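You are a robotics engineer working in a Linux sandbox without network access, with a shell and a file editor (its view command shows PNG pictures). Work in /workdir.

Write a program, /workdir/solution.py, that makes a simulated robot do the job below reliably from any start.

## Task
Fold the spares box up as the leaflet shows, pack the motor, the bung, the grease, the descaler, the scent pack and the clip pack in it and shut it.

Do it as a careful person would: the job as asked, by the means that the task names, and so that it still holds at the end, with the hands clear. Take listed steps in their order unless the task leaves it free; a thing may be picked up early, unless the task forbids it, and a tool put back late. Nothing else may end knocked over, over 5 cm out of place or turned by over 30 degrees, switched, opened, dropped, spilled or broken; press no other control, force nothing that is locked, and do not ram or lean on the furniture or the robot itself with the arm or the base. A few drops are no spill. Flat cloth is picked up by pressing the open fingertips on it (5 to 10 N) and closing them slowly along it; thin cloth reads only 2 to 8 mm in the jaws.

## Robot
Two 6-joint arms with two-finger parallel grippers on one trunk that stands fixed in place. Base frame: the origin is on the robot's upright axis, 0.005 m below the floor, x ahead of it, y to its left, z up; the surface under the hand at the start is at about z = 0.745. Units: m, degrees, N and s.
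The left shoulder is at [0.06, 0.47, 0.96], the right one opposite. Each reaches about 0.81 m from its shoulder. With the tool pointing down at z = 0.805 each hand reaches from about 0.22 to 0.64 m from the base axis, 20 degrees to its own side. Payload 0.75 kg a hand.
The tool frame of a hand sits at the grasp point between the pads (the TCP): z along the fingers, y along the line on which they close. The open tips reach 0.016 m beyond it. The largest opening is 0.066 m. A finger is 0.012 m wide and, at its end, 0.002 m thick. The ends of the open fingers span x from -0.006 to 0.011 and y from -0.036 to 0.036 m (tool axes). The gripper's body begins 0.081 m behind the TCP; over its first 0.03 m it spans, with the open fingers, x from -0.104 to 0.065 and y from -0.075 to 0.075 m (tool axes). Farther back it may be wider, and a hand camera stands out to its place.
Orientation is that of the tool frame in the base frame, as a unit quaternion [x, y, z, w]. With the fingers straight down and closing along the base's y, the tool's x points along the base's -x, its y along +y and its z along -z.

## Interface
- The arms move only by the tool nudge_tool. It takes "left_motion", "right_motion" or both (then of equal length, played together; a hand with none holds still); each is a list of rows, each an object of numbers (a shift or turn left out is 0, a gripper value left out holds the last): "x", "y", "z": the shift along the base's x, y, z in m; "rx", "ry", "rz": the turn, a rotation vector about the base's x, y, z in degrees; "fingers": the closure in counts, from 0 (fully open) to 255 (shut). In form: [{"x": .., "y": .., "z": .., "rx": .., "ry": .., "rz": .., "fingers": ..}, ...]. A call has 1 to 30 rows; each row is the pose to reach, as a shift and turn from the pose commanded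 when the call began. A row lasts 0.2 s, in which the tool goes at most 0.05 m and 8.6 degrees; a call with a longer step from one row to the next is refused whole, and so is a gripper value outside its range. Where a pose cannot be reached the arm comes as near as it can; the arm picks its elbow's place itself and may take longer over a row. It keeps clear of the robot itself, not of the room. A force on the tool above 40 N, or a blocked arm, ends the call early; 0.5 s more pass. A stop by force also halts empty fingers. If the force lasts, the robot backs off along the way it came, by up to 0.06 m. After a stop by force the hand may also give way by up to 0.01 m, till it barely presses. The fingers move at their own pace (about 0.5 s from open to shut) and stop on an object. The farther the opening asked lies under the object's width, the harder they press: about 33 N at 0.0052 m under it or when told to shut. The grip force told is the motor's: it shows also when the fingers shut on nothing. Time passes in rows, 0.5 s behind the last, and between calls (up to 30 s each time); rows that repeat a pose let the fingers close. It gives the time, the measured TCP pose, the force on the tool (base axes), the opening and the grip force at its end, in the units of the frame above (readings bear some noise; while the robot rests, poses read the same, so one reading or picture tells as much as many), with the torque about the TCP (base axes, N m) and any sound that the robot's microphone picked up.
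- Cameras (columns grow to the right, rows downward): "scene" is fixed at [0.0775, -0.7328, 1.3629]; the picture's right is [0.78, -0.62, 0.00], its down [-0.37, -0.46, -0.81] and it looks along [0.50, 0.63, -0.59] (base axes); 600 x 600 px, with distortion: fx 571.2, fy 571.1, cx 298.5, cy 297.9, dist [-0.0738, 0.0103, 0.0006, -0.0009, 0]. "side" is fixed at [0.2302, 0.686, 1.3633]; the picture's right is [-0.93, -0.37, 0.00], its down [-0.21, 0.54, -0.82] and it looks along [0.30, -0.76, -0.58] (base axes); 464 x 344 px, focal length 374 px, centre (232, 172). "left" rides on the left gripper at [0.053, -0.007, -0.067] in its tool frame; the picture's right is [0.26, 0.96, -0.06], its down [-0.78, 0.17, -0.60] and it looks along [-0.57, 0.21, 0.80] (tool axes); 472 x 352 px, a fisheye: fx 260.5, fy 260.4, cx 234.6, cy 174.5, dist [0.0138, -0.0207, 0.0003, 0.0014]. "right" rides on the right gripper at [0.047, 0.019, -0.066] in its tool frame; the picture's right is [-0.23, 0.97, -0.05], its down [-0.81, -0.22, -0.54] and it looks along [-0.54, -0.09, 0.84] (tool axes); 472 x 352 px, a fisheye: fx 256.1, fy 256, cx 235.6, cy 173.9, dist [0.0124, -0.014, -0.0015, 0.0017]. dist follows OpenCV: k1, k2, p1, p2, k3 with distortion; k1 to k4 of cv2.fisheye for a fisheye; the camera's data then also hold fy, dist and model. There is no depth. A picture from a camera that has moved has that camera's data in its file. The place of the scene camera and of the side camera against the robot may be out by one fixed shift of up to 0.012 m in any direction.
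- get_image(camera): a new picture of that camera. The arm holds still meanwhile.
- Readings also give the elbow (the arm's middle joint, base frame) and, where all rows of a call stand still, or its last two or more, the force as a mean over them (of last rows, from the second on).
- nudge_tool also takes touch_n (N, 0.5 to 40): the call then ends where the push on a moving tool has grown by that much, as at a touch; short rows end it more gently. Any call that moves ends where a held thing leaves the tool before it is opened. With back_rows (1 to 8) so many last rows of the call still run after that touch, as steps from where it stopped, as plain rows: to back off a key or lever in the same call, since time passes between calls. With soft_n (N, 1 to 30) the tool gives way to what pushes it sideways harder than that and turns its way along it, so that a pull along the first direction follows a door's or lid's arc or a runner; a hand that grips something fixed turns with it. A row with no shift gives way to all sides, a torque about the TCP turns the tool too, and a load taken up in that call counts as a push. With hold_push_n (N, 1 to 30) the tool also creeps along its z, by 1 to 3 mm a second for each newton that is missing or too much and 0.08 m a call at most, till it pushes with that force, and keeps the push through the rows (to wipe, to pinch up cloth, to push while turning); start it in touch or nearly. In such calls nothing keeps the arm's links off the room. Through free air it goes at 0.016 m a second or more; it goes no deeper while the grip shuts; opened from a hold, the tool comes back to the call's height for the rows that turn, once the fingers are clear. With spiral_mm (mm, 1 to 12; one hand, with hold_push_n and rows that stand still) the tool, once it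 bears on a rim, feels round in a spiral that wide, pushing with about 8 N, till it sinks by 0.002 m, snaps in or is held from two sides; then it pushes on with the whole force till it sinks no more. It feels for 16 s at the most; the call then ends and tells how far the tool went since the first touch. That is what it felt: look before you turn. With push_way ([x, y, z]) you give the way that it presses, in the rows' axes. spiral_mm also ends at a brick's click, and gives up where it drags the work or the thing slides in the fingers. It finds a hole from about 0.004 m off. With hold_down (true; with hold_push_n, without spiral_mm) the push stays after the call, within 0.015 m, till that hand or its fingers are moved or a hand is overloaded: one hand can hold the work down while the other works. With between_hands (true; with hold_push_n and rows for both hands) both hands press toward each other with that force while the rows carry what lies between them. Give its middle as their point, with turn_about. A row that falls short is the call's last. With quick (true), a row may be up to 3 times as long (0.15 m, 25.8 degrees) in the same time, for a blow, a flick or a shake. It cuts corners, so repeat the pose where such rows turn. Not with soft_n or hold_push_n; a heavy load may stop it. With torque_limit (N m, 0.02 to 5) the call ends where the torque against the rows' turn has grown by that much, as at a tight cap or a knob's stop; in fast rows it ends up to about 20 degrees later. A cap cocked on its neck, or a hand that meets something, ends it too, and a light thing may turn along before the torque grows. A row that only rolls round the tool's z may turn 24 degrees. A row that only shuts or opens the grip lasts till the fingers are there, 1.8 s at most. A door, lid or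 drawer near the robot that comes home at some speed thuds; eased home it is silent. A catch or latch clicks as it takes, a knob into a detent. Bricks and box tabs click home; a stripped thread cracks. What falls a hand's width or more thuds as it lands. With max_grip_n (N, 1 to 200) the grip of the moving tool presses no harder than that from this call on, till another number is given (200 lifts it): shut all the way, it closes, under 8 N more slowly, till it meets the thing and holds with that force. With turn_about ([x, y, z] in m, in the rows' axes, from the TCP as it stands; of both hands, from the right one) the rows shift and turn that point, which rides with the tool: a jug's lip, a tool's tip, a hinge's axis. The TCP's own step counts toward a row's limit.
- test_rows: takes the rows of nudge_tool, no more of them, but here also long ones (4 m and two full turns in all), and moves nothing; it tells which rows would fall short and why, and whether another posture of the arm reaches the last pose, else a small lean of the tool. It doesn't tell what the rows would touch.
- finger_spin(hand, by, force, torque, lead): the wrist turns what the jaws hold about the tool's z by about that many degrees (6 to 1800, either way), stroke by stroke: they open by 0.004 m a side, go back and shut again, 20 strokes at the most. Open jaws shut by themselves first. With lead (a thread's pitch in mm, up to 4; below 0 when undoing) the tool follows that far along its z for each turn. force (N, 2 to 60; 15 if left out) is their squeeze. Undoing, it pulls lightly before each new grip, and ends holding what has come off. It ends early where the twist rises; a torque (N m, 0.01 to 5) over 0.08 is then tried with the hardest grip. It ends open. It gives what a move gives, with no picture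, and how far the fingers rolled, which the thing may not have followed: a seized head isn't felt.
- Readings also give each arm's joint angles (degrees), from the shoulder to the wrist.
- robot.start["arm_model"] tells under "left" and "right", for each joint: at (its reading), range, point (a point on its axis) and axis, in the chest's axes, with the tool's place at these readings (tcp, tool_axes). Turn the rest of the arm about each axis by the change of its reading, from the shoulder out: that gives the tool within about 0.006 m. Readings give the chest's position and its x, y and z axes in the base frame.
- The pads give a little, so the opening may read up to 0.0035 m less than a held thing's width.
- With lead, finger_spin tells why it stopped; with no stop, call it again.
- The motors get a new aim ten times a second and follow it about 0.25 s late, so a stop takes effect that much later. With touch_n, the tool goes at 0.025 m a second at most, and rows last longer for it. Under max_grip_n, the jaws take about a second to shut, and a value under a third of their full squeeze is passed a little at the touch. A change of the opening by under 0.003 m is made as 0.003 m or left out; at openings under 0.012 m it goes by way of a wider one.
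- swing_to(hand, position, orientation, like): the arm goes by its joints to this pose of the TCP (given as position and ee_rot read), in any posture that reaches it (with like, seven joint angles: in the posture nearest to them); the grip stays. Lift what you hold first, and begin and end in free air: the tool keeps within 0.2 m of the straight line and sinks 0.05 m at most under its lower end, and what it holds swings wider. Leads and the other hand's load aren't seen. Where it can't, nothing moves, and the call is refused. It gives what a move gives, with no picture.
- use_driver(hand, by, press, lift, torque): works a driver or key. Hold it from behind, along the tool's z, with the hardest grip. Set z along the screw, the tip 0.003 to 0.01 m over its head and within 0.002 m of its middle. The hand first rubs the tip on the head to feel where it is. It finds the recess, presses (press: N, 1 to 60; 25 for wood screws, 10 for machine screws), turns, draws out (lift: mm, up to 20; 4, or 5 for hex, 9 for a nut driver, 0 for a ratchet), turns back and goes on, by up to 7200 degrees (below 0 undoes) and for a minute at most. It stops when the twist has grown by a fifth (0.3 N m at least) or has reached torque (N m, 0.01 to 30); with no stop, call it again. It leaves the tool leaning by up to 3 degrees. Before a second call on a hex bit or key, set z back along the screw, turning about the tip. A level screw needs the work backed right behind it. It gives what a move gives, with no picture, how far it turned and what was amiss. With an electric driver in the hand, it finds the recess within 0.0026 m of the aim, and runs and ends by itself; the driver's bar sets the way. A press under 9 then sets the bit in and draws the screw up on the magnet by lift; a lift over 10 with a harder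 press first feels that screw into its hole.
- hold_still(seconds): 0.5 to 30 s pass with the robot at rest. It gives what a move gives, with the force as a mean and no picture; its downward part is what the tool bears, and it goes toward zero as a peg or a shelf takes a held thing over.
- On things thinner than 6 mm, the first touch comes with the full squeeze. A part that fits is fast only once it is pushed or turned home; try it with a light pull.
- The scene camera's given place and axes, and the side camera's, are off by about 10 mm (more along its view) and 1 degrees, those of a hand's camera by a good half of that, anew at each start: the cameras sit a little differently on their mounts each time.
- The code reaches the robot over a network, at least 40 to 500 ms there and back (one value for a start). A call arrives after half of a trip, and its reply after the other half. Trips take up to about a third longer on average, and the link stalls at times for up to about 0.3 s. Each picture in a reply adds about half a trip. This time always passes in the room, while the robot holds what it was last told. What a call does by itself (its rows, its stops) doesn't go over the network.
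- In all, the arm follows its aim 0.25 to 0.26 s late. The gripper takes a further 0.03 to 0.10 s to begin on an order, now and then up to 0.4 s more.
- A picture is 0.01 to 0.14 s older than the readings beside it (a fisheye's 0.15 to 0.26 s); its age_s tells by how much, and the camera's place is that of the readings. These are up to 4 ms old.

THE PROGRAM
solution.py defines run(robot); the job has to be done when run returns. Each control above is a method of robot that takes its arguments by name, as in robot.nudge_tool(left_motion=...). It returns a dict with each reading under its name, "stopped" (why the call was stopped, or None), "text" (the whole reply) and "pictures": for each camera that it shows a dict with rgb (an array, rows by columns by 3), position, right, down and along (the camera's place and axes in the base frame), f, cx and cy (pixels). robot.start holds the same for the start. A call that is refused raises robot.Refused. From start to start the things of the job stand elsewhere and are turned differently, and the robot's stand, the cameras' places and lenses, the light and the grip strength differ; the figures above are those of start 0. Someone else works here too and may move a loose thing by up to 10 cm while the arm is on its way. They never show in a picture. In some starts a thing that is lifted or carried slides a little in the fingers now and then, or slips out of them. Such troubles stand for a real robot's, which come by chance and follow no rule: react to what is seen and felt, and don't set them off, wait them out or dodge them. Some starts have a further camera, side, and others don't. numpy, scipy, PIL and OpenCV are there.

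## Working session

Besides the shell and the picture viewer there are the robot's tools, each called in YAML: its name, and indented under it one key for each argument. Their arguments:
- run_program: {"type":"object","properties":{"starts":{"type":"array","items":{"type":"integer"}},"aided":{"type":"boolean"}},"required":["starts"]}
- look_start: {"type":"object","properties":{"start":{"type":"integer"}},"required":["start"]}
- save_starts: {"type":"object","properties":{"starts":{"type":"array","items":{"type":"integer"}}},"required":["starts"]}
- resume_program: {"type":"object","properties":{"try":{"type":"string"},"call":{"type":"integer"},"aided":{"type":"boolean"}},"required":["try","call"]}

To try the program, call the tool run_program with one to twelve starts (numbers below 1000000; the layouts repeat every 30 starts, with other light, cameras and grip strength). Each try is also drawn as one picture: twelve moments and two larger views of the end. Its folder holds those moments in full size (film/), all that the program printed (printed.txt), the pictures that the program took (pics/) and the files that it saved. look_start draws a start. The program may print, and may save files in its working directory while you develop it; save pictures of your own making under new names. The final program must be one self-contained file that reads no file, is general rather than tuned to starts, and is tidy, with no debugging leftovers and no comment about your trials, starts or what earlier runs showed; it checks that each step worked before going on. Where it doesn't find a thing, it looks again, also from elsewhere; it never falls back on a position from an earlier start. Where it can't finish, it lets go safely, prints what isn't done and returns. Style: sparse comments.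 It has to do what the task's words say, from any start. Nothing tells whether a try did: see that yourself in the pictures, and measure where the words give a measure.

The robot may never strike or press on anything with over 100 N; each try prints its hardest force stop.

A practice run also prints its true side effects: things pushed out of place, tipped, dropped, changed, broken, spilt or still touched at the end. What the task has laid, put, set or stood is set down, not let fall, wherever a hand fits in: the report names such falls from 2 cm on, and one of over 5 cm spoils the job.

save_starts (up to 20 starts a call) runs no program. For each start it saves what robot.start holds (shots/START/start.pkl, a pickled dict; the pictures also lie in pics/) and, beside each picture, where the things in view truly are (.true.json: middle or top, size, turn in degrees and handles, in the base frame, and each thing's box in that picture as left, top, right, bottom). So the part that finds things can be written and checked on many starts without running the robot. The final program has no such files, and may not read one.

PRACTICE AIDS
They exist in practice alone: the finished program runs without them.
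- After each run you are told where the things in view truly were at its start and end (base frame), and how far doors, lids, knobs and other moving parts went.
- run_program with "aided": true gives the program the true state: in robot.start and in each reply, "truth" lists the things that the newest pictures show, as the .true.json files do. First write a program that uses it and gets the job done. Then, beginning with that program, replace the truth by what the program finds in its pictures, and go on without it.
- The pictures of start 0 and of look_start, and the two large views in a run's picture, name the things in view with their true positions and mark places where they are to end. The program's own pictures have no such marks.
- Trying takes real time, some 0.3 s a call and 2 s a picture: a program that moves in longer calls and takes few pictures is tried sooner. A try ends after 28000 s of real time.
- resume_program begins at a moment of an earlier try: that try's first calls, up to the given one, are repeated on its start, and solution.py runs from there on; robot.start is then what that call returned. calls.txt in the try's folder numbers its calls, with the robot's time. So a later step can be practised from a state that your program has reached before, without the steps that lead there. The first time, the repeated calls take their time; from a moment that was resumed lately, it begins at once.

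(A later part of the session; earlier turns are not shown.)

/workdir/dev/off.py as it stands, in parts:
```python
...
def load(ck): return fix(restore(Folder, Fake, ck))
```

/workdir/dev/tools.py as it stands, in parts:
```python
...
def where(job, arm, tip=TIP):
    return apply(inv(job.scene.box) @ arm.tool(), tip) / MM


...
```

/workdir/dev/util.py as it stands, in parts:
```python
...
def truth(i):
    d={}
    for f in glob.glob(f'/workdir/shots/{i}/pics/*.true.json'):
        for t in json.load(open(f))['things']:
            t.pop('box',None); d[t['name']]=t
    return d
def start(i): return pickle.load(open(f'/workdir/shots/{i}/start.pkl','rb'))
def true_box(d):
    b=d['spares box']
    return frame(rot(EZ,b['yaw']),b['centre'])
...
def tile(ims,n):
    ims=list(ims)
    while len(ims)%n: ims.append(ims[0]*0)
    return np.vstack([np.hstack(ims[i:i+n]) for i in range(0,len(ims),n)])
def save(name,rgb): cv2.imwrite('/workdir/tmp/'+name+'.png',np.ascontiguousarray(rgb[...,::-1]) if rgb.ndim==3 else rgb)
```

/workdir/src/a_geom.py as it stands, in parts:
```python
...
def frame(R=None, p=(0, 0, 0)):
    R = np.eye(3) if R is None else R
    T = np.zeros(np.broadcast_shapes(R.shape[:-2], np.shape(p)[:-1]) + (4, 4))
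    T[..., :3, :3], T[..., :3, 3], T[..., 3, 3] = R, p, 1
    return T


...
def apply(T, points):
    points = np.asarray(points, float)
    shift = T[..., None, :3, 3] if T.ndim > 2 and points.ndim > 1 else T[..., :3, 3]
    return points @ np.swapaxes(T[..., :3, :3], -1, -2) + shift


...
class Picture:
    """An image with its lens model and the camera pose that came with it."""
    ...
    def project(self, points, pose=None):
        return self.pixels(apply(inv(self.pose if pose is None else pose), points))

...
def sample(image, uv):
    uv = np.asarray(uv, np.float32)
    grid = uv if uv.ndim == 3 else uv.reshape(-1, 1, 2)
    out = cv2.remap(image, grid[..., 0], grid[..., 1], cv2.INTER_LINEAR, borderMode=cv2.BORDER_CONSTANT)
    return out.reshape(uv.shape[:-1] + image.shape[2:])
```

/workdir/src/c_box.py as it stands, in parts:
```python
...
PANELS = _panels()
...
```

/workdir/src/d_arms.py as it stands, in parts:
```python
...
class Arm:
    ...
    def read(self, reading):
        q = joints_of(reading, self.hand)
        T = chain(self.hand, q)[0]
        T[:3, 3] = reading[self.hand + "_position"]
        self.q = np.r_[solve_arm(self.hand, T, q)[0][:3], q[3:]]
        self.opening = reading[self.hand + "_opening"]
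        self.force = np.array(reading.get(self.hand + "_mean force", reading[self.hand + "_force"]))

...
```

```bash
cd /workdir; for f in harness tools roll lid e11 e12 e14 e17 e18 off an15 util mont lg dry; do echo "#### $f"; cat dev/$f.py; done; cat dev/build.sh
```

```text
#### harness
import pickle as _pk, time as _time, traceback as _tb


class Logged:
    def __init__(self, robot):
        self._r = robot; self.start = robot.start; self.Refused = robot.Refused
        self.log = [('start', {}, self._strip(robot.start))]; self.truth = {}; self.n = 0
        self._note(robot.start)

    def _strip(self, r):
        r = dict(r); r['pictures'] = {c: {k: v for k, v in p.items() if k != 'rgb'} for c, p in r.get('pictures', {}).items()}
        return r

    def _note(self, r):
        if r.get('pictures'):
            self.fresh = {t['name'].replace('spares box ', ''): t for t in r.get('truth') or []}
            self.truth.update(self.fresh)

    def __getattr__(self, name):
        f = getattr(self._r, name)
        def g(**kw):
            self.n += 1
            try:
                r = f(**kw)
            except self.Refused as e:
                self.log.append((name, kw, {'refused': str(e)})); print('REFUSED', self.n, name, e); raise
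            self.log.append((name, kw, self._strip(r))); self._note(r)
            return r
        return g


def run(robot):
    r = Logged(robot); t = _time.time()
    np.set_printoptions(precision=1, suppress=True, linewidth=200)
    try:
        experiment(r)
    except Exception:
        print(_tb.format_exc())
    finally:
        _pk.dump(r.log, open('log.pkl', 'wb'))
        print('real time', round(_time.time() - t))


import sys as _sys, types as _types


def _register():
    m = _sys.modules.setdefault('devstate', _types.ModuleType('devstate'))
    for k, v in list(globals().items()):
        if isinstance(v, type) and v.__module__ in (__name__, 'devstate'):
            v.__module__ = 'devstate'; setattr(m, k, v)


def checkpoint(job, name, quiet=False):
    _register()
    robot = job.robot
    _pk.dump(({k: v for k, v in job.__dict__.items() if k not in ('robot', 'reply')}, robot.base + robot.n), open(f'ck_{name}.pkl', 'wb'))
    if not quiet: print('CHECKPOINT', name, 'call', robot.base + robot.n)


def restore(cls, robot, path):
    _register()
    job = cls.__new__(cls)
    state, robot.base = _pk.load(open('/workdir/runs/' + path, 'rb'))
    job.__dict__.update(state); job.robot = robot; job.reply = robot.start
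    return job


Logged.base = 0


def truth_line(job, cams=('scene',), tag=''):
    seen = {}
    for c in cams:
        job.robot.get_image(camera=c); seen.update(job.robot.fresh)
    b = seen.get('spares box')
    B = job.scene.box
    short = lambda k: ''.join(w[0].upper() if i < len(k.split()) - 1 else w for i, w in enumerate(k.split()))
    print(tag, '#%d' % (job.robot.base + job.robot.n), 'box', b and ((np.array(b['centre']) - B[:3, 3]) * 1000, round(b['yaw'] - np.degrees(np.arctan2(B[1, 0], B[0, 0]))), b['tilt']).__repr__().replace('array', '').replace(' ', ''),
          ' '.join('%s=%.0f' % (short(k), t['now']) for k, t in sorted(seen.items()) if 'now' in t and abs(t['now']) > 0.5))
    return seen


def sync_truth(job, seen, offset=(-0.4, 5.6, 1.4)):
    """Aided only: set the scene from the truth."""
    b = seen.get('spares box')
    if b:
        job.scene.box = frame(rot(EZ, b['yaw'] - 0.7), np.array(b['centre']) - np.array(offset) * MM)
    names = {'front wall': 'front', 'wall top': 'rim', 'inner wall': 'inner', 'back wall': 'back', 'lid': 'lid', 'lid flap': 'flap'}
    for w, s in (('left', -1), ('right', 1)):
        names.update({w + ' side': ('side', s), w + ' front ear': ('front ear', s), w + ' back ear': ('back ear', s), w + ' lid wing': ('wing', s)})
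    for k, t in seen.items():
        if k in names: job.scene.angles[names[k]] = t['now']
#### tools
def describe(job, s):
    if not s: print('   NO PLAN'); return s
    R = job.scene.box[:3, :3].T @ s.poses[-1][:3, :3]; z = R[:, 2]
    az, tilt = np.degrees(np.arctan2(z[1], z[0])), np.degrees(np.arccos(-z[2]))
    r = pointing(az, tilt, 0).T @ R
    print('   plan', s.arm.hand, getattr(s, 'name', 'hold'), 'az %.0f tilt %.0f roll %.0f open %.0f score %.2f' % (az, tilt, np.degrees(np.arctan2(r[1, 0], r[0, 0])), s.opening / MM, s.score),
          apply(inv(job.scene.box) @ s.poses[-1], getattr(s, 'tip', TIP)) / MM, np.degrees(s.route[-1]).round(), getattr(s, 'slant', np.zeros(3))[[2, -1]])
    return s


def where(job, arm, tip=TIP):
    return apply(inv(job.scene.box) @ arm.tool(), tip) / MM


def show(job, tag, cams=('side', 'right')):
    sync_truth(job, truth_line(job, cams, tag))
    checkpoint(job, job.robot.base + job.robot.n, True)


def fix(job):
    for arm in job.arms.values():
        arm.push = getattr(arm, 'push', np.zeros(3))
    job.brace = getattr(job, 'brace', None)
    job.scene.angles = {**dict.fromkeys(PANELS, 0.0), **job.scene.angles}
    return job, job.arms['left'], job.arms['right']
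#### roll
def plan_roll(job, arm, x=0, avoid=None):
    H = job.scene.crease('front'); a0 = job.scene.angles['front']
    way = lambda a: turned(2, np.radians(a))
    # front, rim, inner, contact radius, hand tilt, opening
    keys = [(a0 - 12, 0, 0, 36, 40, 60), (a0, 0, 0, 36, 38, 60), (70, 0, 0, 36, 33, 60), (90, 0, 0, 36, 28, 60), (90, 20, 10, 36, 25, 60), (90, 48, 12, 36, 22, 60), (90, 72, 18, 36, 18, 56),
            (90, 72, 40, 36, 8, 47), (90, 75, 60, 36, 0, 38), (90, 85, 65, 36, 0, 29), (90, 85, 80, 37, 0, 20), (90, 80, 95, 38, 0, 13), (90, 90, 90, 39, 0, 9)]
    best = None
    for side in (-1, 1):
        poses = []
        for a, r, i, d, t, w in keys:
            tip = (way(a) @ [51, 0, 0] + way(a + r) @ [6.6, 0, 0] + way(a + r + i) @ [d, -1.6 - 2 * (r + i < 100), 0] + [0, 0, -x]) * MM
            z, c = way(-90 - t)[:, 0], way(180 - t)[:, 0]
            poses.append(H @ frame(aim(z, side * EZ), tip - c * w / 2 * MM - z * 16 * MM))
        states = [{'front': max(a, a0), 'rim': r, 'inner': i} for a, r, i, *_ in keys]
        w = np.array([k[5] for k in keys]) * MM
        i, score = job.choose(arm, np.array([poses]), np.zeros(1), w, states, ('front', 'rim', 'inner', ('front ear', 1), ('front ear', -1)), 0, avoid)
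        if i is not None and (not best or score > best.score):
            F = [H[:3, :3] @ (way(a + min(r + i, 85))[:, 1] * (0 if a <= a0 else 1.8 if r == 0 else 3.4)) for a, r, i, *_ in keys]
            best = Stroke(arm, np.array(poses), w[0], score, name='roll', states=states, openings=w, forces=np.array(F), keys=keys)
    return best


def sounds(job):
    print([(i, l) for i, (n, kw, r) in enumerate(job.robot.log) for l in r.get('text', '').splitlines() if 'sound' in l or 'click' in l or 'stop' in l])


def roll(job, st, stops=(3, 5, 6, 7, 9, 10), k0=0):
    if not k0:
        job.begin(st); k0 = 1
    for k in stops:
        job.follow(st.arm, st.poses[k0:k + 1], st.forces[k0:k + 1], step=0.004, opening=st.openings[k0:k + 1]); k0 = k + 1
        show(job, str(st.keys[k]) + str((st.arm.tool() - st.poses[k])[:3, 3] / MM) + ' %.1f %.0fN' % (st.arm.opening / MM, job.reply.get(st.arm.hand + '_gripper_force', 0)), (st.arm.hand,))
    job.follow(st.arm, st.poses[-1:], st.forces[-1:], step=0.002, opening=0, rest=4)
    show(job, 'shut %.1f' % (st.arm.opening / MM), (st.arm.hand,))
    job.follow(st.arm, st.poses[-1:], opening=0.03, rest=3)
    job.follow(st.arm, [frame(None, EZ * 0.06) @ st.poses[-1]])
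    show(job, 'free')
    sounds(job)


def plan_rim_press(job, arm, xs, avoid=None):
    B = job.scene.box
    spots = np.array([(x, -75, 53.6) for x in xs]) * MM
    R = job.reachable(arm, apply(B, spots.mean(0)))
    R, spots = pairs(R[(R[:, 2, 2] < -0.6) & (abs(R[:, 2, 0]) < 0.25) & (abs(R[:, :, 0] @ B[:3, 1]) > 0.7)], spots)
    down = placed(R, np.array([3, 0, 16]) * MM, apply(B, spots))
    merit = R[:, 2, 2] - 8 * R[:, 2, 0] ** 2 + abs(R[:, :, 0] @ B[:3, 1])
    paths = np.stack([frame(None, EZ * 0.015) @ down, down], 1)
    i, score = job.choose(arm, paths, merit, 0, None, tuple(PANELS), 0, avoid)
    return i is not None and Stroke(arm, paths[i], 0, score, states=[{}])


def astride(job, x, rim, inner, depth, lean):
    """Pose and opening with the inner fingertip on the inner wall and the outer finger on the wall's top corner."""
    way = lambda a: turned(2, np.radians(a))
    tip = way(90) @ [51, 0, 0] + way(90 + rim) @ [6.6, 0, 0] + way(90 + rim + inner) @ [depth, -1.6, 0] + [0, 0, -x]
    z, c = way(-90 + lean)[:, 0], way(180 + lean)[:, 0]
    w = (tip - way(90) @ [51, -1.6, 0]) @ c
    return job.scene.crease('front') @ frame(aim(z, EZ), (tip - c * w / 2 - z * 16) * MM), w * MM


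def plan_flank(job, arm, xs, avoid=None):
    B = job.scene.box
    spots = np.array([(x, -74, 53.6) for x in xs]) * MM
    R = job.reachable(arm, apply(B, spots.mean(0)))
    R, spots = pairs(R[(R[:, 2, 2] > -0.6) & (R[:, 2, 2] < -0.4) & (abs(R[:, 2, 0]) < 0.1) & (R[:, :, 2] @ B[:3, 1] > 0.6)], spots)
    point = (np.array([3, 0, -2]) - 9 * np.sign(R[:, 2, 1:2]) * EY) * MM
    down = placed(R, point, apply(B, spots))
    paths = np.stack([frame(None, EZ * 0.015) @ down, down], 1)
    i, score = job.choose(arm, paths, R[:, :, 2] @ B[:3, 1], 0, None, tuple(PANELS), 0, avoid)
    return i is not None and Stroke(arm, paths[i], 0, score, states=[{}], tip=point[i])
#### lid
def plan_turn(job, arm, name, spots, states, opening=0.03, avoid=None, leans=range(-90, 91, 5), touched=None):
    """spots: (radius, along) of the fingertips"""
    lean = np.radians(leans)
    grips = np.array([aim([-np.cos(a), 0, np.sin(a)], [s * np.sin(a), 0, s * np.cos(a)]) for a in lean for s in (-1, 1)])
    grips, at = pairs(grips, np.insert(np.array(spots, float) * MM, 1, 0, 1))
    states = states[:1] * 2 + states
    turns = np.array([job.scene.box @ panel_frames({**job.scene.angles, **s})[name] @ CREASES[name] for s in states])
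    paths = turns @ placed(grips, TIP, at)[:, None]
    paths[:, 0] = paths[:, 0] @ frame(None, -0.04 * EZ)
    merit = -0.5 * grips[:, 2, 2] ** 2 - 3 * np.linalg.norm(at - at[0], axis=1)
    i, score = job.choose(arm, paths, merit, [opening] * 2 + [3 * MM] * (len(states) - 2), states, touched or [name], 0, avoid)
    return i is not None and Stroke(arm, paths[i], opening, score, name=name, states=states, at=at[i] / MM, lean=np.degrees(np.arcsin(grips[i][2, 2])))
#### e11
def experiment(robot):
    job, L, R = fix(restore(Folder, robot, '007_start21/ck_cal.pkl'))
    group = lambda s: [('side', s), ('front ear', s), ('back ear', s)]
    plans = [job.plan_wedge(R, ('front ear', s), 55) for s in (1, -1)]
    job.hold(describe(job, job.plan_hold(L, [(0, 0), (0, 20), (0, 45)], plans)), 24)
    for s in (1, -1):
        ear = ('front ear', s)
        st = describe(job, job.plan_pry(R, ear, ear, [-s * 115], 33, job.standing(L)))
        job.pry(st, 4)
        show(job, 'pried')
        st = describe(job, job.plan_wedge(R, ear, 55, job.standing(L)))
        job.wedge(st)
        show(job, 'wedged')
#### e12
def experiment(robot):
    job, L, R = fix(restore(Folder, robot, '020_start21/ck_98.pkl'))
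    group = lambda s: [('side', s), ('front ear', s), ('back ear', s)]
    pinch = lambda s, avoid=None: job.plan_pinch(R, ('side', s), group(s), [(42, s * 80)], [80, 88, 98, 110, 122], MAX_OPENING, avoid)
    plans = [pinch(s) for s in (1, -1)]
    job.hold(describe(job, job.plan_hold(L, [(0, 0), (0, 20), (0, 45), (0, 68)], plans)), 20)
    for s in (-1, 1):
        st = describe(job, job.plan_sweep(R, ('side', s), group(s), [(44, s * 30), (44, s * 60)], 92, job.standing(L)))
        job.sweep(st); job.ease_off(st)
        st = describe(job, pinch(s, job.standing(L)))
        H = job.scene.crease(('side', s)); way = lambda a: H[:3, :3] @ turned(2, np.radians(a))
        out = frame(None, -way(80)[:, 1] * 0.003)
        job.travel(R, out @ st.poses[0], MAX_OPENING, near=st.route[0])
        job.follow(R, out @ st.poses[1:2])
        job.follow(R, st.poses[1:2], opening=0, step=0.002, rest=3)
        show(job, 'pinched %.1f' % (R.opening / MM), ('right',))
        F = moment(('side', s)) / 0.03
        job.follow(R, st.poses[3:], np.outer([0, 0, 0.4, 0.8], way(122)[:, 1] * F), turn=4)
        show(job, 'turned', ('right',))
        end = frame(None, (way(142) - way(122))[:, 0] * 0.028 + way(122)[:, 1] * 0.005) @ st.poses[-1]
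        job.follow(R, [end], way(140)[:, 1] * F, opening=0.014, step=0.004)
        show(job, 'bent', ('right',))
        if s > 0: job.wait(30)
        job.follow(R, st.poses[-2:2:-1], opening=0.03)
        job.follow(R, [st.poses[3] @ frame(None, -0.04 * EZ)])
        show(job, 'free')
    for s, a in ((1, 130), (-1, 155)):
        n = ('front ear', s)
        st = describe(job, job.plan_sweep(R, n, [n], [(40, -s * 128), (32, -s * 128)], a, job.standing(L)))
        job.sweep(st)
        show(job, 'bent', ('right',))
        job.ease_off(st)
        show(job, 'free')
#### e14
def ear(job, arm, n, a):
    s = n[1] * (1 if 'back' in n[0] else -1)
    st = describe(job, job.plan_sweep(arm, n, [n], [(48, s * 108)], a, job.standing(job.other(arm))))
    job.sweep(st); job.ease_off(st)
    show(job, 'ear')


def experiment(robot):
    job, L, R = fix(restore(Folder, robot, '024_start21/ck_136.pkl'))
    for s in (1, -1): ear(job, R, ('front ear', s), 140)
    job.travel(R, frame(aim(-EZ, -EX), [0.38, -0.2, 0.9]))
    plans = [job.plan_sweep(L, ('back ear', s), [('back ear', s)], [(48, s * 108)], 145) for s in (1, -1)]
    job.let_go(); job.travel(L, frame(aim(-EZ, -EX), [0.38, 0.25, 0.9]))
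    job.hold(describe(job, job.plan_hold(R, [(0, -30), (0, -50), (0, -70)], plans)), 15)
    for s in (1, -1): ear(job, L, ('back ear', s), 145)
    job.let_go(); job.travel(R, frame(aim(-EZ, -EX), [0.38, -0.2, 0.9]))
    job.scene.angles['front'] = 46; rl = describe(job, plan_roll(job, R)); job.scene.angles['front'] = 0
    p = describe(job, job.plan_pinch(L, ('side', -1), [('side', -1)], [(40, 0), (40, 20)], [82], 0.04, rl.balls))
    job.begin(p); job.follow(L, p.poses[1:2]); job.fingers(L, 0)
    H = job.scene.crease(('side', 1))
    job.follow(L, [hinge(H[:3, 3], H[:3, 2], -7.5) @ p.poses[1]], step=0.005)
    truth_line(job, ('side', 'right'), 'lifted')
    job.scene.angles['front'] = 9
    st = describe(job, job.plan_sweep(R, 'front', ['front', 'rim', 'inner'], [(90, 50)], 91, job.standing(L)))
    job.begin(st); job.follow(R, st.poses[1:3])
    job.follow(L, p.poses[1:2], -4 * EZ, step=0.005)
    job.follow(R, st.poses[3:], st.normals[3:] * 1.3, step=0.007)
    show(job, 'up')
    job.scene.angles['front'] = 91
    job.ease_off(st)
    show(job, 'free')
    roll(job, describe(job, plan_roll(job, R, 0, job.standing(L))))
#### e17
LID = ['back', 'lid', 'flap', ('wing', 1), ('wing', -1)]
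def experiment(robot):
    job, L, R = fix(restore(Folder, robot, '039_start21/ck_248.pkl'))
    T = astride(job, 0, 90, 90, 34, 0)[0]
    job.travel(R, frame(None, EZ * 0.05) @ T, 0.035, exact=True)
    job.follow(R, [T]); job.fingers(R, 0); job.follow(R, [T], -4 * EZ)
    job.follow(L, [L.tool()]); job.fingers(L, 0.03)
    job.follow(L, [L.tool() @ frame(None, -0.05 * EZ)])
    for s, a in ((1, 155), (-1, 168)):
        n = ('back ear', s)
        st = describe(job, job.plan_sweep(L, n, [n], [(48, s * 108), (48, s * 118)], a, job.standing(R)))
        job.sweep(st); show(job, 'bent', ('left',)); job.ease_off(st)
        show(job, 'ear', ('left',))
    T, H, B = R.tool(), job.scene.crease('front'), job.scene.box
    job.scene.angles['back'] = 7
    st = describe(job, job.plan_sweep(L, 'back', LID, [(225, 0)], 100, job.standing(R)))
    job.follow(R, [hinge(H[:3, 3], H[:3, 2], -6) @ T], turn=2)
    job.begin(st); job.follow(L, st.poses[1:3])
    job.follow(R, [T], -4 * EZ, turn=2)
    show(job, 'under', ('left',))
    for k in range(3, len(st.poses)):
        job.follow(L, st.poses[k:k + 1], st.normals[k] * 0.6, step=0.015)
        show(job, 'up %.0f' % st.angles[k], ('side', 'left'))
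    job.follow(L, st.poses[-2:2:-1], step=0.02)
    show(job, 'rest', ('side', 'left'))
#### e18
LID = ['back', 'lid', 'flap', ('wing', 1), ('wing', -1)]
def experiment(robot):
    job, L, R = fix(restore(Folder, robot, '040_start21/ck_294.pkl'))
    job.scene.angles.update(back=7, lid=0)
    st = describe(job, job.plan_sweep(L, 'back', LID, [(225, 0)], 100, job.standing(R)))
    def tell(t):
        seen = truth_line(job, ('side',), t)
        c = apply(inv(job.scene.crease('back')), np.array(seen['lid flap']['centre']) - np.array([-0.4, 5.6, 1.4]) * MM)
        print('   angle', np.degrees(np.arctan2(c[1], c[0])))
    tell('start')
    for t in ([8], [22], [30, 30], [30] * 4):
        job.follow(L, st.poses[4:], st.normals[4:] * 0.6, step=0.02)
        for s in t: job.wait(s)
        job.follow(L, st.poses[-2:2:-1], step=0.02)
        tell('rest %s' % t)
    job.wait(30); tell('later')
#### off
exec(open('/workdir/dev/util.py').read())
for _f in ('harness','tools','roll','lid'): exec(open(f'/workdir/dev/{_f}.py').read())
np.set_printoptions(precision=1,suppress=True,linewidth=200)
class Fake: start=start(21); n=0
def load(ck): return fix(restore(Folder, Fake, ck))
#### an15
exec(open('/workdir/dev/off.py').read())
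job,L,R=load('040_start21/ck_294.pkl')
job.scene.angles.update(back=38,lid=0,flap=0)
B0=job.scene.box.copy()
for dx,dy,yaw in ((0,0,0),(0,-.07,0),(-.04,0,0),(0,0,20),(0,0,-20),(0,0.06,0)):
  job.scene.box=frame(None,[dx,dy,0])@B0@frame(rot(EZ,yaw)); print('BOX',dx,dy,yaw)
  for s in (1,-1):
    n=('wing',s)
    for tag,prof in (('single',[(38,0),(38,30),(35,60),(25,85),(12,108),(0,125)]),('first',[(38,0),(38,30),(38,60),(38,95)]),('second',[(38,52),(30,75),(15,100),(0,130)])):
        st=plan_turn(job,L,n,[(26,-s*y) for y in (250,230,205)],[{'back':b,n:a} for b,a in prof])
        print('  ',s,tag,st and (round(st.score,2),st.at,round(st.lean),np.degrees(st.route[[1,-1]]).round().tolist()))
#### util
import sys,json,glob,pickle,os
sys.path.insert(0,'/workdir/src')
for _f in sorted(glob.glob('/workdir/src/[a-z]_*.py')):
    exec(compile(open(_f).read(),_f,'exec'))
np.set_printoptions(precision=3,suppress=True,linewidth=200)
def truth(i):
    d={}
    for f in glob.glob(f'/workdir/shots/{i}/pics/*.true.json'):
        for t in json.load(open(f))['things']:
            t.pop('box',None); d[t['name']]=t
    return d
def start(i): return pickle.load(open(f'/workdir/shots/{i}/start.pkl','rb'))
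def true_box(d):
    b=d['spares box']
    return frame(rot(EZ,b['yaw']),b['centre'])
def loadpic(path):
    d=json.load(open(path[:-4]+'.json')); d['rgb']=cv2.imread(path)[...,::-1]
    return Picture(d)
def tile(ims,n):
    ims=list(ims)
    while len(ims)%n: ims.append(ims[0]*0)
    return np.vstack([np.hstack(ims[i:i+n]) for i in range(0,len(ims),n)])
def save(name,rgb): cv2.imwrite('/workdir/tmp/'+name+'.png',np.ascontiguousarray(rgb[...,::-1]) if rgb.ndim==3 else rgb)
#### mont
import sys,glob,cv2,numpy as np,os
run=sorted(glob.glob('/workdir/runs/'+sys.argv[1]+'*'))[-1]
cams=sys.argv[2].split(',');sl=slice(*[int(x) if x else None for x in sys.argv[3].split(':')]) if len(sys.argv)>3 else slice(None)
n=int(sys.argv[4]) if len(sys.argv)>4 else 4
crop=[int(x) for x in sys.argv[5].split(',')] if len(sys.argv)>5 else None
fs=sorted([f for c in cams for f in glob.glob(f'{run}/pics/*_{c}.png')],key=lambda f:int(os.path.basename(f).split('_')[0]))
fs=[f for f in fs if not os.path.basename(f).startswith('000')][sl]
ims=[]
for f in fs:
    im=cv2.imread(f)
    if crop and ('scene' in f or 'side' in f): im=im[crop[1]:crop[3],crop[0]:crop[2]]
    k=min(400/im.shape[1],300/im.shape[0]);im=cv2.resize(im,None,fx=k,fy=k,interpolation=cv2.INTER_AREA if k<1 else cv2.INTER_CUBIC)[:300,:400]
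    o=np.zeros((300,400,3),np.uint8);o[:im.shape[0],:im.shape[1]]=im
    cv2.putText(o,os.path.basename(f)[:-4],(4,14),0,.5,(0,255,255),1);ims.append(o)
while len(ims)%n: ims.append(ims[0]*0)
cv2.imwrite('/workdir/tmp/a.png',np.vstack([np.hstack(ims[i:i+n]) for i in range(0,len(ims),n)]))
print(run,len(fs))
#### lg
exec(open('/workdir/dev/util.py').read())
log=pickle.load(open(glob.glob('/workdir/runs/%s*/log.pkl'%sys.argv[1])[0],'rb'))
a,b=int(sys.argv[2]),int(sys.argv[3])
for i,(name,kw,r) in list(enumerate(log))[a:b]:
    if 'left_position' in r: print(i,*[x for h in ('left','right') for x in ((np.array(r[h+'_position'])*1000).round(1),r[h+'_force'],round(r[h+'_opening']*1000,1))],[l[:80] for l in r['text'].splitlines() if not l.startswith(('left','right','time','chest'))] or '')
#### dry
"""Kinematic dry run of solution.py: the arms go exactly where told (plus modelled lag)."""
import sys, pickle, os, numpy as np
sys.path.insert(0,'/workdir'); os.chdir('/workdir/tmp')
import solution as S
run, call = sys.argv[1], int(sys.argv[2])
class Fake:
    class Refused(Exception): pass
    def __init__(s):
        s.start = pickle.load(open('/workdir/shots/%d/start.pkl' % (int(run.split('start')[1])%30),'rb'))
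    def get_image(s, camera): return {'pictures': {camera: s.start['pictures'].get(camera)}}
    def hold_still(s, seconds): return {}
S.Rig.wait = lambda self, seconds: None
def send(self, aims, openings=None, **o):
    for arm, qs in aims.items():
        Ts=[S.chain(arm.hand,q)[0] for q in [arm.told]+list(qs)]
        st=np.array([S.apart(a,b) for a,b in zip(Ts,Ts[1:])]).max(0)
        if st[0]>0.05 or st[1]>8.6: print('  !! long row', st)
        m=min(S.posture_margin(*S.solve_arm(arm.hand,T,q)) for T,q in zip(Ts[1:],qs))
        if m<0.1: print('  !! posture', arm.hand, round(m,2), np.degrees(qs[-1]))
        arm.told = qs[-1]; arm.q = qs[-1] + arm.lag(qs[-1], arm.way)
        if openings and arm in openings: arm.opening = arm.asked = np.ravel(openings[arm])[-1]
        c,r=S.arm_balls(arm,[arm.q],arm.opening); oth=self.other(arm); c2,r2=S.arm_balls(oth,[oth.q],oth.opening)
        g=S.ball_gaps(c,r,c2[0],r2).min(); g2=self.scene.gaps(c,r)[0,32:].min()
        if g<0.012 or g2<0.005: print('  !! gaps', arm.hand, round(g*1000), round(g2*1000))
S.Rig.send = send; S.STIFFNESS = S.STIFFNESS * 1e6
S.run(Fake())
#!/bin/bash
cd /workdir
for f in src/[a-z]_*.py; do cat $f; printf '\n\n'; done > solution.py
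if [ -n "$1" ]; then cat dev/harness.py "$@" >> solution.py; else python3 - <<'P'
s=open('/workdir/solution.py').read().rstrip()+'\n'; open('/workdir/solution.py','w').write(s)
P
fi
python3 -m py_compile solution.py
```

View /workdir/start0/pics/000_scene.png

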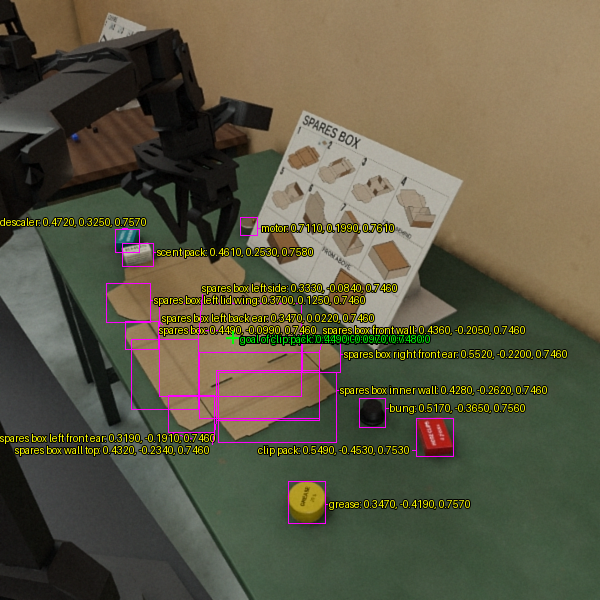

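View /workdir/runs/041_start21/film.png

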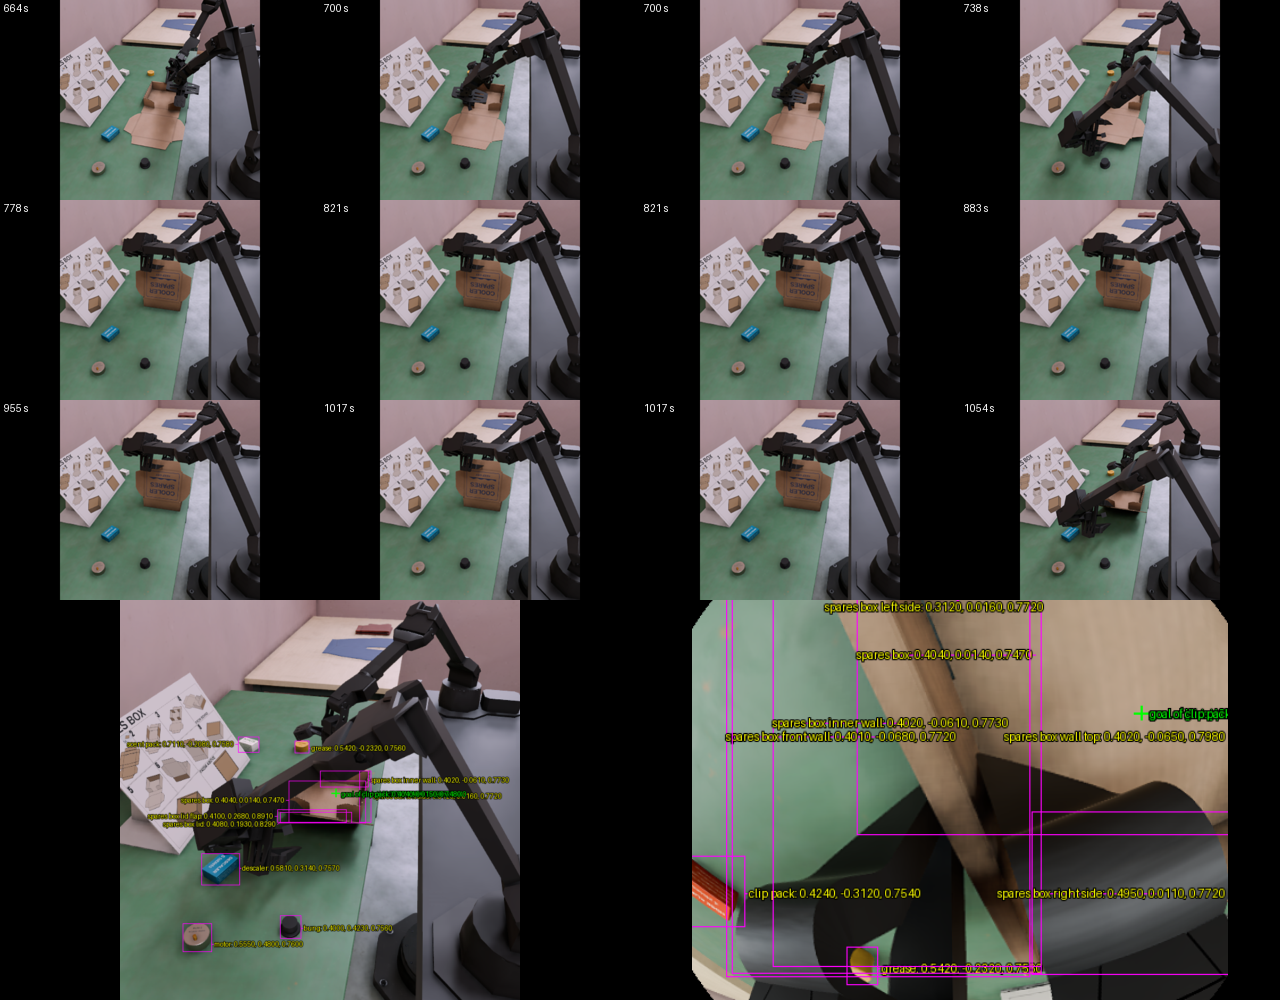

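```bash
cd /workdir; ls tmp pics | head -80; python3 -c "
import json
d=json.load(open('shots/21/pics/000_scene.true.json'))
for t in d['things']: print(t)
print({k:v for k,v in d.items() if k!='things'})"
```

```text
pics:

tmp:
a.png
b.png
c.png
cal.pkl
ck_100.pkl
ck_101.pkl
ck_102.pkl
ck_103.pkl
ck_104.pkl
ck_105.pkl
ck_106.pkl
ck_108.pkl
ck_109.pkl
ck_111.pkl
ck_112.pkl
ck_114.pkl
ck_138.pkl
ck_140.pkl
ck_142.pkl
ck_144.pkl
ck_145.pkl
ck_147.pkl
ck_148.pkl
ck_149.pkl
ck_150.pkl
ck_151.pkl
ck_152.pkl
ck_153.pkl
ck_154.pkl
ck_155.pkl
ck_156.pkl
ck_157.pkl
ck_159.pkl
ck_185.pkl
ck_186.pkl
ck_187.pkl
ck_188.pkl
ck_189.pkl
ck_190.pkl
ck_191.pkl
ck_192.pkl
ck_193.pkl
ck_194.pkl
ck_195.pkl
ck_197.pkl
ck_202.pkl
ck_203.pkl
ck_204.pkl
ck_205.pkl
ck_206.pkl
ck_207.pkl
ck_208.pkl
ck_209.pkl
ck_210.pkl
ck_211.pkl
ck_212.pkl
ck_213.pkl
ck_214.pkl
ck_215.pkl
ck_216.pkl
ck_218.pkl
ck_219.pkl
ck_220.pkl
ck_221.pkl
ck_222.pkl
ck_224.pkl
ck_225.pkl
ck_226.pkl
ck_227.pkl
ck_228.pkl
ck_229.pkl
ck_230.pkl
ck_231.pkl
ck_232.pkl
ck_234.pkl
ck_236.pkl
ck_238.pkl
{'name': 'spares box', 'centre': [0.398, 0.012, 0.747], 'size': [0.183, 0.163, 0.003], 'yaw': -2.0, 'tilt': 0, 'foot_top_z': [0.745, 0.748], 'box': [254, 266, 377, 335]}
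{'name': 'motor', 'centre': [0.555, 0.48, 0.76], 'size': [0.046, 0.046, 0.03], 'yaw': 17.0, 'tilt': 0, 'foot_top_z': [0.745, 0.775], 'box': [94, 485, 137, 527]}
{'name': 'spares box inside', 'top': [0.398, 0.013, 0.748], 'size': [0.156, 0.126], 'yaw': -2.0}
{'name': 'bung', 'centre': [0.4, 0.423, 0.756], 'size': [0.038, 0.038, 0.022], 'yaw': 64.0, 'tilt': 0, 'foot_top_z': [0.745, 0.767], 'box': [240, 473, 271, 507]}
{'name': 'grease', 'centre': [0.532, -0.232, 0.756], 'size': [0.044, 0.044, 0.022], 'yaw': 166.0, 'tilt': 0, 'foot_top_z': [0.745, 0.767], 'box': [266, 211, 287, 229]}
{'name': 'descaler', 'centre': [0.581, 0.314, 0.757], 'size': [0.066, 0.042, 0.023], 'yaw': 69.0, 'tilt': 0, 'foot_top_z': [0.745, 0.769], 'box': [122, 376, 179, 427]}
{'name': 'scent pack', 'centre': [0.711, -0.208, 0.758], 'size': [0.055, 0.034, 0.026], 'yaw': 161.0, 'tilt': 0, 'foot_top_z': [0.745, 0.771], 'box': [177, 205, 208, 228]}
{'name': 'clip pack', 'centre': [0.424, -0.312, 0.754], 'size': [0.053, 0.037, 0.017], 'yaw': -153.0, 'tilt': 0, 'foot_top_z': [0.745, 0.762], 'box': [319, 200, 347, 217]}
{'name': 'spares box wall top', 'centre': [0.392, -0.124, 0.747], 'moves': 'turns', 'axis': [-1.0, 0.04, 0.0], 'pivot': [0.393, -0.121, 0.747], 'now': -0.0, 'shut_open': [90.0, 0.0], 'box': [289, 251, 379, 264]}
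{'name': 'spares box front wall', 'centre': [0.393, -0.096, 0.747], 'moves': 'turns', 'axis': [-1.0, 0.04, 0.0], 'pivot': [0.394, -0.07, 0.747], 'now': -0.0, 'shut_open': [90.0, 0.0], 'box': [281, 251, 381, 279]}
{'name': 'spares box left front ear', 'centre': [0.277, -0.091, 0.747], 'handles': [[0.286, -0.114, 0.747]], 'moves': 'turns', 'axis': [-1.0, 0.04, 0.0], 'pivot': [0.277, -0.062, 0.747], 'now': -0.0, 'shut_open': [90.0, 0.0], 'box': [378, 262, 406, 283]}
{'name': 'spares box inner wall', 'centre': [0.391, -0.153, 0.747], 'handles': [[0.391, -0.17, 0.747]], 'moves': 'turns', 'axis': [-1.0, 0.04, 0.0], 'pivot': [0.392, -0.128, 0.747], 'now': -0.0, 'shut_open': [90.0, 0.0], 'box': [290, 238, 381, 262]}
{'name': 'spares box left side', 'centre': [0.28, 0.016, 0.747], 'moves': 'turns', 'axis': [0.04, 1.0, 0.0], 'pivot': [0.306, 0.015, 0.747], 'now': -0.0, 'shut_open': [90.0, 0.0], 'box': [363, 280, 404, 339]}
{'name': 'spares box left back ear', 'centre': [0.285, 0.123, 0.747], 'handles': [[0.296, 0.144, 0.747]], 'moves': 'turns', 'axis': [1.0, -0.04, 0.0], 'pivot': [0.283, 0.094, 0.747], 'now': 0.0, 'shut_open': [90.0, 0.0], 'box': [359, 333, 393, 361]}
{'name': 'spares box left lid wing', 'centre': [0.299, 0.228, 0.747], 'handles': [[0.284, 0.24, 0.747]], 'moves': 'turns', 'axis': [0.04, 1.0, 0.0], 'pivot': [0.318, 0.224, 0.747], 'now': 0.0, 'shut_open': [90.0, 0.0], 'box': [337, 357, 377, 425]}
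{'name': 'spares box right front ear', 'centre': [0.51, -0.1, 0.747], 'handles': [[0.505, -0.123, 0.747]], 'moves': 'turns', 'axis': [-1.0, 0.04, 0.0], 'pivot': [0.512, -0.071, 0.747], 'now': -0.0, 'shut_open': [90.0, 0.0], 'box': [256, 248, 287, 266]}
{'time_s': 0.0}
```

```bash
cd /workdir; cat dev/top.py; python3 - <<'P'
exec(open('/workdir/dev/util.py').read())
import collections
c=collections.Counter()
for i in range(30):
    d=truth(i)
    c.update(k for k in d if 'spares box' not in k)
    b=d['spares box']
    print(i,'box %.2f %.2f %.0f'%(*b['centre'][:2],b['yaw']),'|',' '.join('%s(%.2f,%.2f)%s'%(k[:2],*d[k]['centre'][:2],'T' if d[k].get('tilt') else '') for k in ('motor','bung','grease','descaler','scent pack','clip pack') if k in d), list(start(i)['pictures'])[3:])
print(c)
P
tail -22 runs/040_start21/printed.txt
```

```text
exec(open('/workdir/dev/util.py').read())
ims=[]
for i in map(int,sys.argv[1:]):
    d=truth(i); s=start(i); B=true_box(d)
    for c in ('scene','side'):
        if c not in s['pictures']: continue
        p=Picture(s['pictures'][c])
        xs=np.arange(0.9,0.0,-0.002); ys=np.arange(0.7,-0.7,-0.002)
        Y,X=np.meshgrid(ys,xs); g=np.stack([X,Y,X*0+B[2,3]],-1)
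        im=sample(p.rgb,p.project(g)).copy()
        for x in np.arange(0,0.9,0.1): cv2.line(im,(0,int((0.9-x)/0.002)),(700,int((0.9-x)/0.002)),(255,255,0),1); cv2.putText(im,'%.1f'%x,(0,int((0.9-x)/0.002)),0,.4,(255,255,0))
        for y in np.arange(-.6,.7,0.1): cv2.line(im,(int((0.7-y)/0.002),0),(int((0.7-y)/0.002),450),(255,255,0),1)
        ims.append(im)
save('a',tile(ims,2))
0 box 0.45 -0.10 -7 | mo(0.71,0.20) bu(0.52,-0.36) gr(0.35,-0.42) de(0.47,0.33) sc(0.46,0.25) cl(0.55,-0.45) ['side']
1 box 0.38 -0.10 35 | mo(0.47,0.22) bu(0.29,0.25) gr(0.56,0.25) de(0.31,-0.42) sc(0.25,-0.32) cl(0.39,-0.51) ['side']
2 box 0.47 -0.07 -2 | mo(0.50,-0.35) bu(0.58,-0.30) gr(0.64,0.08) de(0.61,-0.41) sc(0.49,0.50) cl(0.47,0.37) ['side']
3 box 0.45 -0.02 3 | mo(0.51,0.40) bu(0.63,0.24) gr(0.64,-0.26) de(0.35,-0.30) sc(0.55,-0.41) cl(0.73,0.33) ['side']
4 box 0.48 0.00 6 | mo(0.58,-0.40) bu(0.61,0.48) gr(0.49,0.40) de(0.52,-0.32) sc(0.66,0.15) cl(0.60,-0.25) ['side']
5 box 0.44 -0.02 23 | mo(0.38,0.46) bu(0.41,-0.30) gr(0.63,0.26) de(0.54,-0.29) sc(0.36,0.36) cl(0.52,-0.42) ['side']
6 box 0.44 -0.07 -16 | mo(0.59,0.28) bu(0.34,0.27) gr(0.33,-0.36) de(0.37,0.40) sc(0.63,-0.24) cl(0.42,-0.44) ['side']
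7 box 0.44 0.12 -160 | mo(0.37,-0.15) bu(0.56,0.36) gr(0.29,0.39) de(0.62,-0.37) sc(0.38,-0.27) cl(0.54,0.47) ['side']
8 box 0.45 -0.02 -17 | mo(0.30,-0.35) bu(0.33,0.44) gr(0.30,-0.28) de(0.45,0.46) sc(0.40,-0.28) cl(0.48,0.35) ['side']
9 box 0.42 0.03 30 | mo(0.40,-0.26) bu(0.42,0.42) gr(0.54,0.24) de(0.61,0.45) sc(0.36,-0.32) cl(0.64,-0.13) ['side']
10 box 0.44 0.02 5 | mo(0.43,0.40) bu(0.59,0.33) gr(0.73,-0.28) de(0.44,-0.45) sc(0.42,0.50) cl(0.37,-0.32) ['side']
11 box 0.45 0.07 -29 | mo(0.27,-0.25) bu(0.67,0.40) gr(0.53,-0.26) de(0.53,0.45) sc(0.31,-0.36) cl(0.40,0.36) ['side']
12 box 0.38 0.04 50 | mo(0.53,-0.31) bu(0.26,0.49) gr(0.30,0.36) de(0.52,-0.20) sc(0.33,0.48) cl(0.41,-0.26) ['side']
13 box 0.45 0.06 -17 | mo(0.38,0.38) bu(0.67,-0.25) gr(0.28,0.45) de(0.38,0.46) sc(0.43,-0.33) cl(0.66,-0.31) ['side']
14 box 0.40 -0.02 -6 | mo(0.44,-0.24) bu(0.46,0.41) gr(0.35,-0.28) de(0.31,0.41) sc(0.58,-0.28) cl(0.63,0.39) ['side']
15 box 0.41 0.00 -25 | mo(0.59,-0.25) bu(0.48,-0.33) gr(0.65,0.22) de(0.45,0.39) sc(0.52,0.47) cl(0.32,-0.46) ['side']
16 box 0.35 0.08 -12 | mo(0.56,0.44) bu(0.40,-0.22) gr(0.58,0.32) de(0.30,-0.19) sc(0.30,0.48) cl(0.52,-0.17) ['side']
17 box 0.46 0.10 38 | mo(0.49,-0.35) bu(0.45,-0.18) gr(0.37,0.47) de(0.58,-0.24) sc(0.56,0.35) cl(0.60,0.49) ['side']
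18 box 0.44 -0.02 20 | mo(0.63,0.29) bu(0.37,-0.31) gr(0.29,-0.26) de(0.47,-0.32) sc(0.59,0.23) cl(0.53,0.36) ['side']
19 box 0.37 -0.07 -9 | mo(0.53,-0.31) bu(0.34,0.40) gr(0.46,-0.36) de(0.47,0.40) sc(0.30,-0.38) cl(0.68,0.28) ['side']
20 box 0.40 -0.06 14 | mo(0.71,0.38) bu(0.59,-0.28) gr(0.31,-0.32) de(0.55,0.25) sc(0.56,0.42) cl(0.75,-0.38) ['side']
21 box 0.40 0.01 -2 | mo(0.56,0.48) bu(0.40,0.42) gr(0.53,-0.23) de(0.58,0.31) sc(0.71,-0.21) cl(0.42,-0.31) ['side']
22 box 0.47 -0.05 5 | mo(0.42,-0.36) bu(0.64,0.29) gr(0.39,0.30) de(0.60,-0.45) sc(0.53,0.39) cl(0.60,-0.37) ['side']
23 box 0.34 -0.09 7 | mo(0.29,-0.51) bu(0.40,-0.37) gr(0.46,0.31) de(0.53,-0.46) sc(0.33,0.30) cl(0.58,0.15) ['side']
24 box 0.44 -0.12 -10 | mo(0.46,-0.40) bu(0.36,0.24) gr(0.53,-0.36) de(0.64,-0.25) sc(0.60,0.29) cl(0.50,0.39) ['side']
25 box 0.46 0.07 52 | mo(0.26,0.44) bu(0.44,-0.23) gr(0.74,-0.34) de(0.57,-0.34) sc(0.47,0.42) cl(0.55,0.31) ['side']
26 box 0.47 -0.00 11 | mo(0.39,-0.47) bu(0.46,0.45) gr(0.59,-0.41) de(0.41,0.37) sc(0.35,-0.38) cl(0.66,0.32) ['side']
27 box 0.45 0.00 -19 | mo(0.33,-0.28) bu(0.52,0.53) gr(0.55,0.40) de(0.46,-0.31) sc(0.41,-0.22) cl(0.34,0.51) ['side']
28 box 0.46 -0.03 24 | mo(0.64,0.15) bu(0.45,-0.39) gr(0.56,-0.32) de(0.36,-0.43) sc(0.51,0.34) cl(0.30,0.42) ['side']
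29 box 0.39 0.04 10 | mo(0.57,0.42) bu(0.36,-0.39) gr(0.36,0.40) de(0.55,-0.27) sc(0.40,-0.29) cl(0.51,0.36) ['side']
Counter({'motor': 30, 'bung': 30, 'grease': 30, 'descaler': 30, 'scent pack': 30, 'clip pack': 30})
   plan left ('back ear', 1) az -74 tilt 30 roll 15 open 0 score -0.08 [64.8 37.7 26.8] [-41.  45.  79. -27.  36.  76.] [0.  0.3]
sweep ('back ear', 1) 157 [ 0.6 -0.3 -0. ]
bent #263 box (([-0.4,5.6,1.4]),1,0) Fwall=90 Iwall=90 LFear=90 RBear=155 RFear=90 Rside=89 Wtop=90
ear #265 box (([-0.4,5.6,1.4]),1,0) Fwall=90 Iwall=90 LBear=77 LFear=90 RBear=86 RFear=90 Wtop=90
   plan left ('back ear', -1) az -112 tilt 30 roll -15 open 0 score -0.11 [-74.4  32.7  26.6] [-47.  38.  94. -38.  45.  84.] [0.1 0.3]
sweep ('back ear', -1) 168 [-0.7 -0.1 -0. ]
bent #268 box (([-0.4,5.6,1.4]),1,0) Fwall=90 Iwall=90 LBear=167 Lside=89 RFear=90 Rside=89 Wtop=90
ear #270 box (([-0.4,5.6,1.4]),1,0) Fwall=90 Iwall=90 LBear=92 Lside=89 RBear=86 RFear=90 Wtop=90
   plan left back az -122 tilt 60 roll -105 open 66 score -0.28 [  0.   46.6 222.3] [-32.  39.  61. -57.  88.  -2.] [0.4 0. ]
under #276 box (([0.6,5.6,1.4]),0,0) Fwall=90 Iwall=90 Lside=89 lid=3 RFear=90 Rside=89 Wtop=90
up 26 #279 box (([-1.4,5.6,2.4]),2,1) Fwall=90 Iwall=90 Lside=89 lid=12 Lflap=1 RFear=90 Rside=89 Wtop=90
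up 44 #282 box (([-0.4,5.6,2.4]),1,2) Fwall=90 Iwall=90 Lside=89 lid=13 Lflap=1 RFear=90 Rside=89 Wtop=90
up 63 #285 box (([-0.4,5.6,1.4]),1,2) Fwall=90 Iwall=90 Lside=89 lid=13 Lflap=1 RFear=90 Rside=89 Wtop=90
up 81 #288 box (([-0.4,5.6,1.4]),1,1) Fwall=90 Iwall=90 Lside=89 lid=12 Lflap=1 RFear=90 Rside=89 Wtop=90
up 100 #291 box (([-0.4,5.6,1.4]),1,1) Bwall=90 Fwall=90 Iwall=90 Lside=89 lid=11 Lflap=1 RFear=90 Rside=89 Wtop=90
rest #294 box (([-0.4,5.6,-0.6]),1,0) Fwall=90 Iwall=91 LFear=90 Lside=89 Lflap=1 RFear=90 Rside=89 Wtop=90
real time 127
```

```bash
cd /workdir; cat > dev/top2.py <<'P'
exec(open('/workdir/dev/util.py').read())
ims=[]
for i in map(int,sys.argv[1:]):
    d=truth(i); s=start(i); B=true_box(d); c=0.0035
    xs=np.arange(0.95,0.1,-c); ys=np.arange(0.65,-0.65,-c)
    Y,X=np.meshgrid(ys,xs); g=np.stack([X,Y,X*0+B[2,3]],-1); two=[]
    for cam in ('scene','side'):
        p=Picture(s['pictures'][cam]); two.append(sample(p.rgb,p.project(g)).copy())
    gr=[(t[...,1].astype(int)-t[...,0]>15) for t in two]
    im=np.where(((two[0].max(2)<45)|(gr[1]&~gr[0]&(X>0.55)&(two[0].min(2)>90)))[...,None],two[1],two[0]).copy()
    px=lambda P:np.round(np.stack([(0.65-P[...,1])/c,(0.95-P[...,0])/c],-1)).astype(np.int32)
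    for x in (0.2,0.4,0.6,0.8): cv2.line(im,(0,int((0.95-x)/c)),(12,int((0.95-x)/c)),(255,255,0),1)
    for n,pn in PANELS.items(): cv2.polylines(im,[px(apply(frame(None,[0.4,0,0]),np.insert(pn[3],2,0,1)))],True,(255,255,0),1)
    for k in ('motor','bung','grease','descaler','scent pack','clip pack'): cv2.circle(im,tuple(px(np.array(d[k]['centre'])).tolist()),8,(255,0,255),1)
    cv2.putText(im,str(i),(4,14),0,.5,(255,255,255),2); ims.append(im)
save('a',tile(ims,4))
P
python3 dev/top2.py 0 1 2 3 4 5 6 7 8 9 10 11 12 16 17 25
```

```text
(no output)
```

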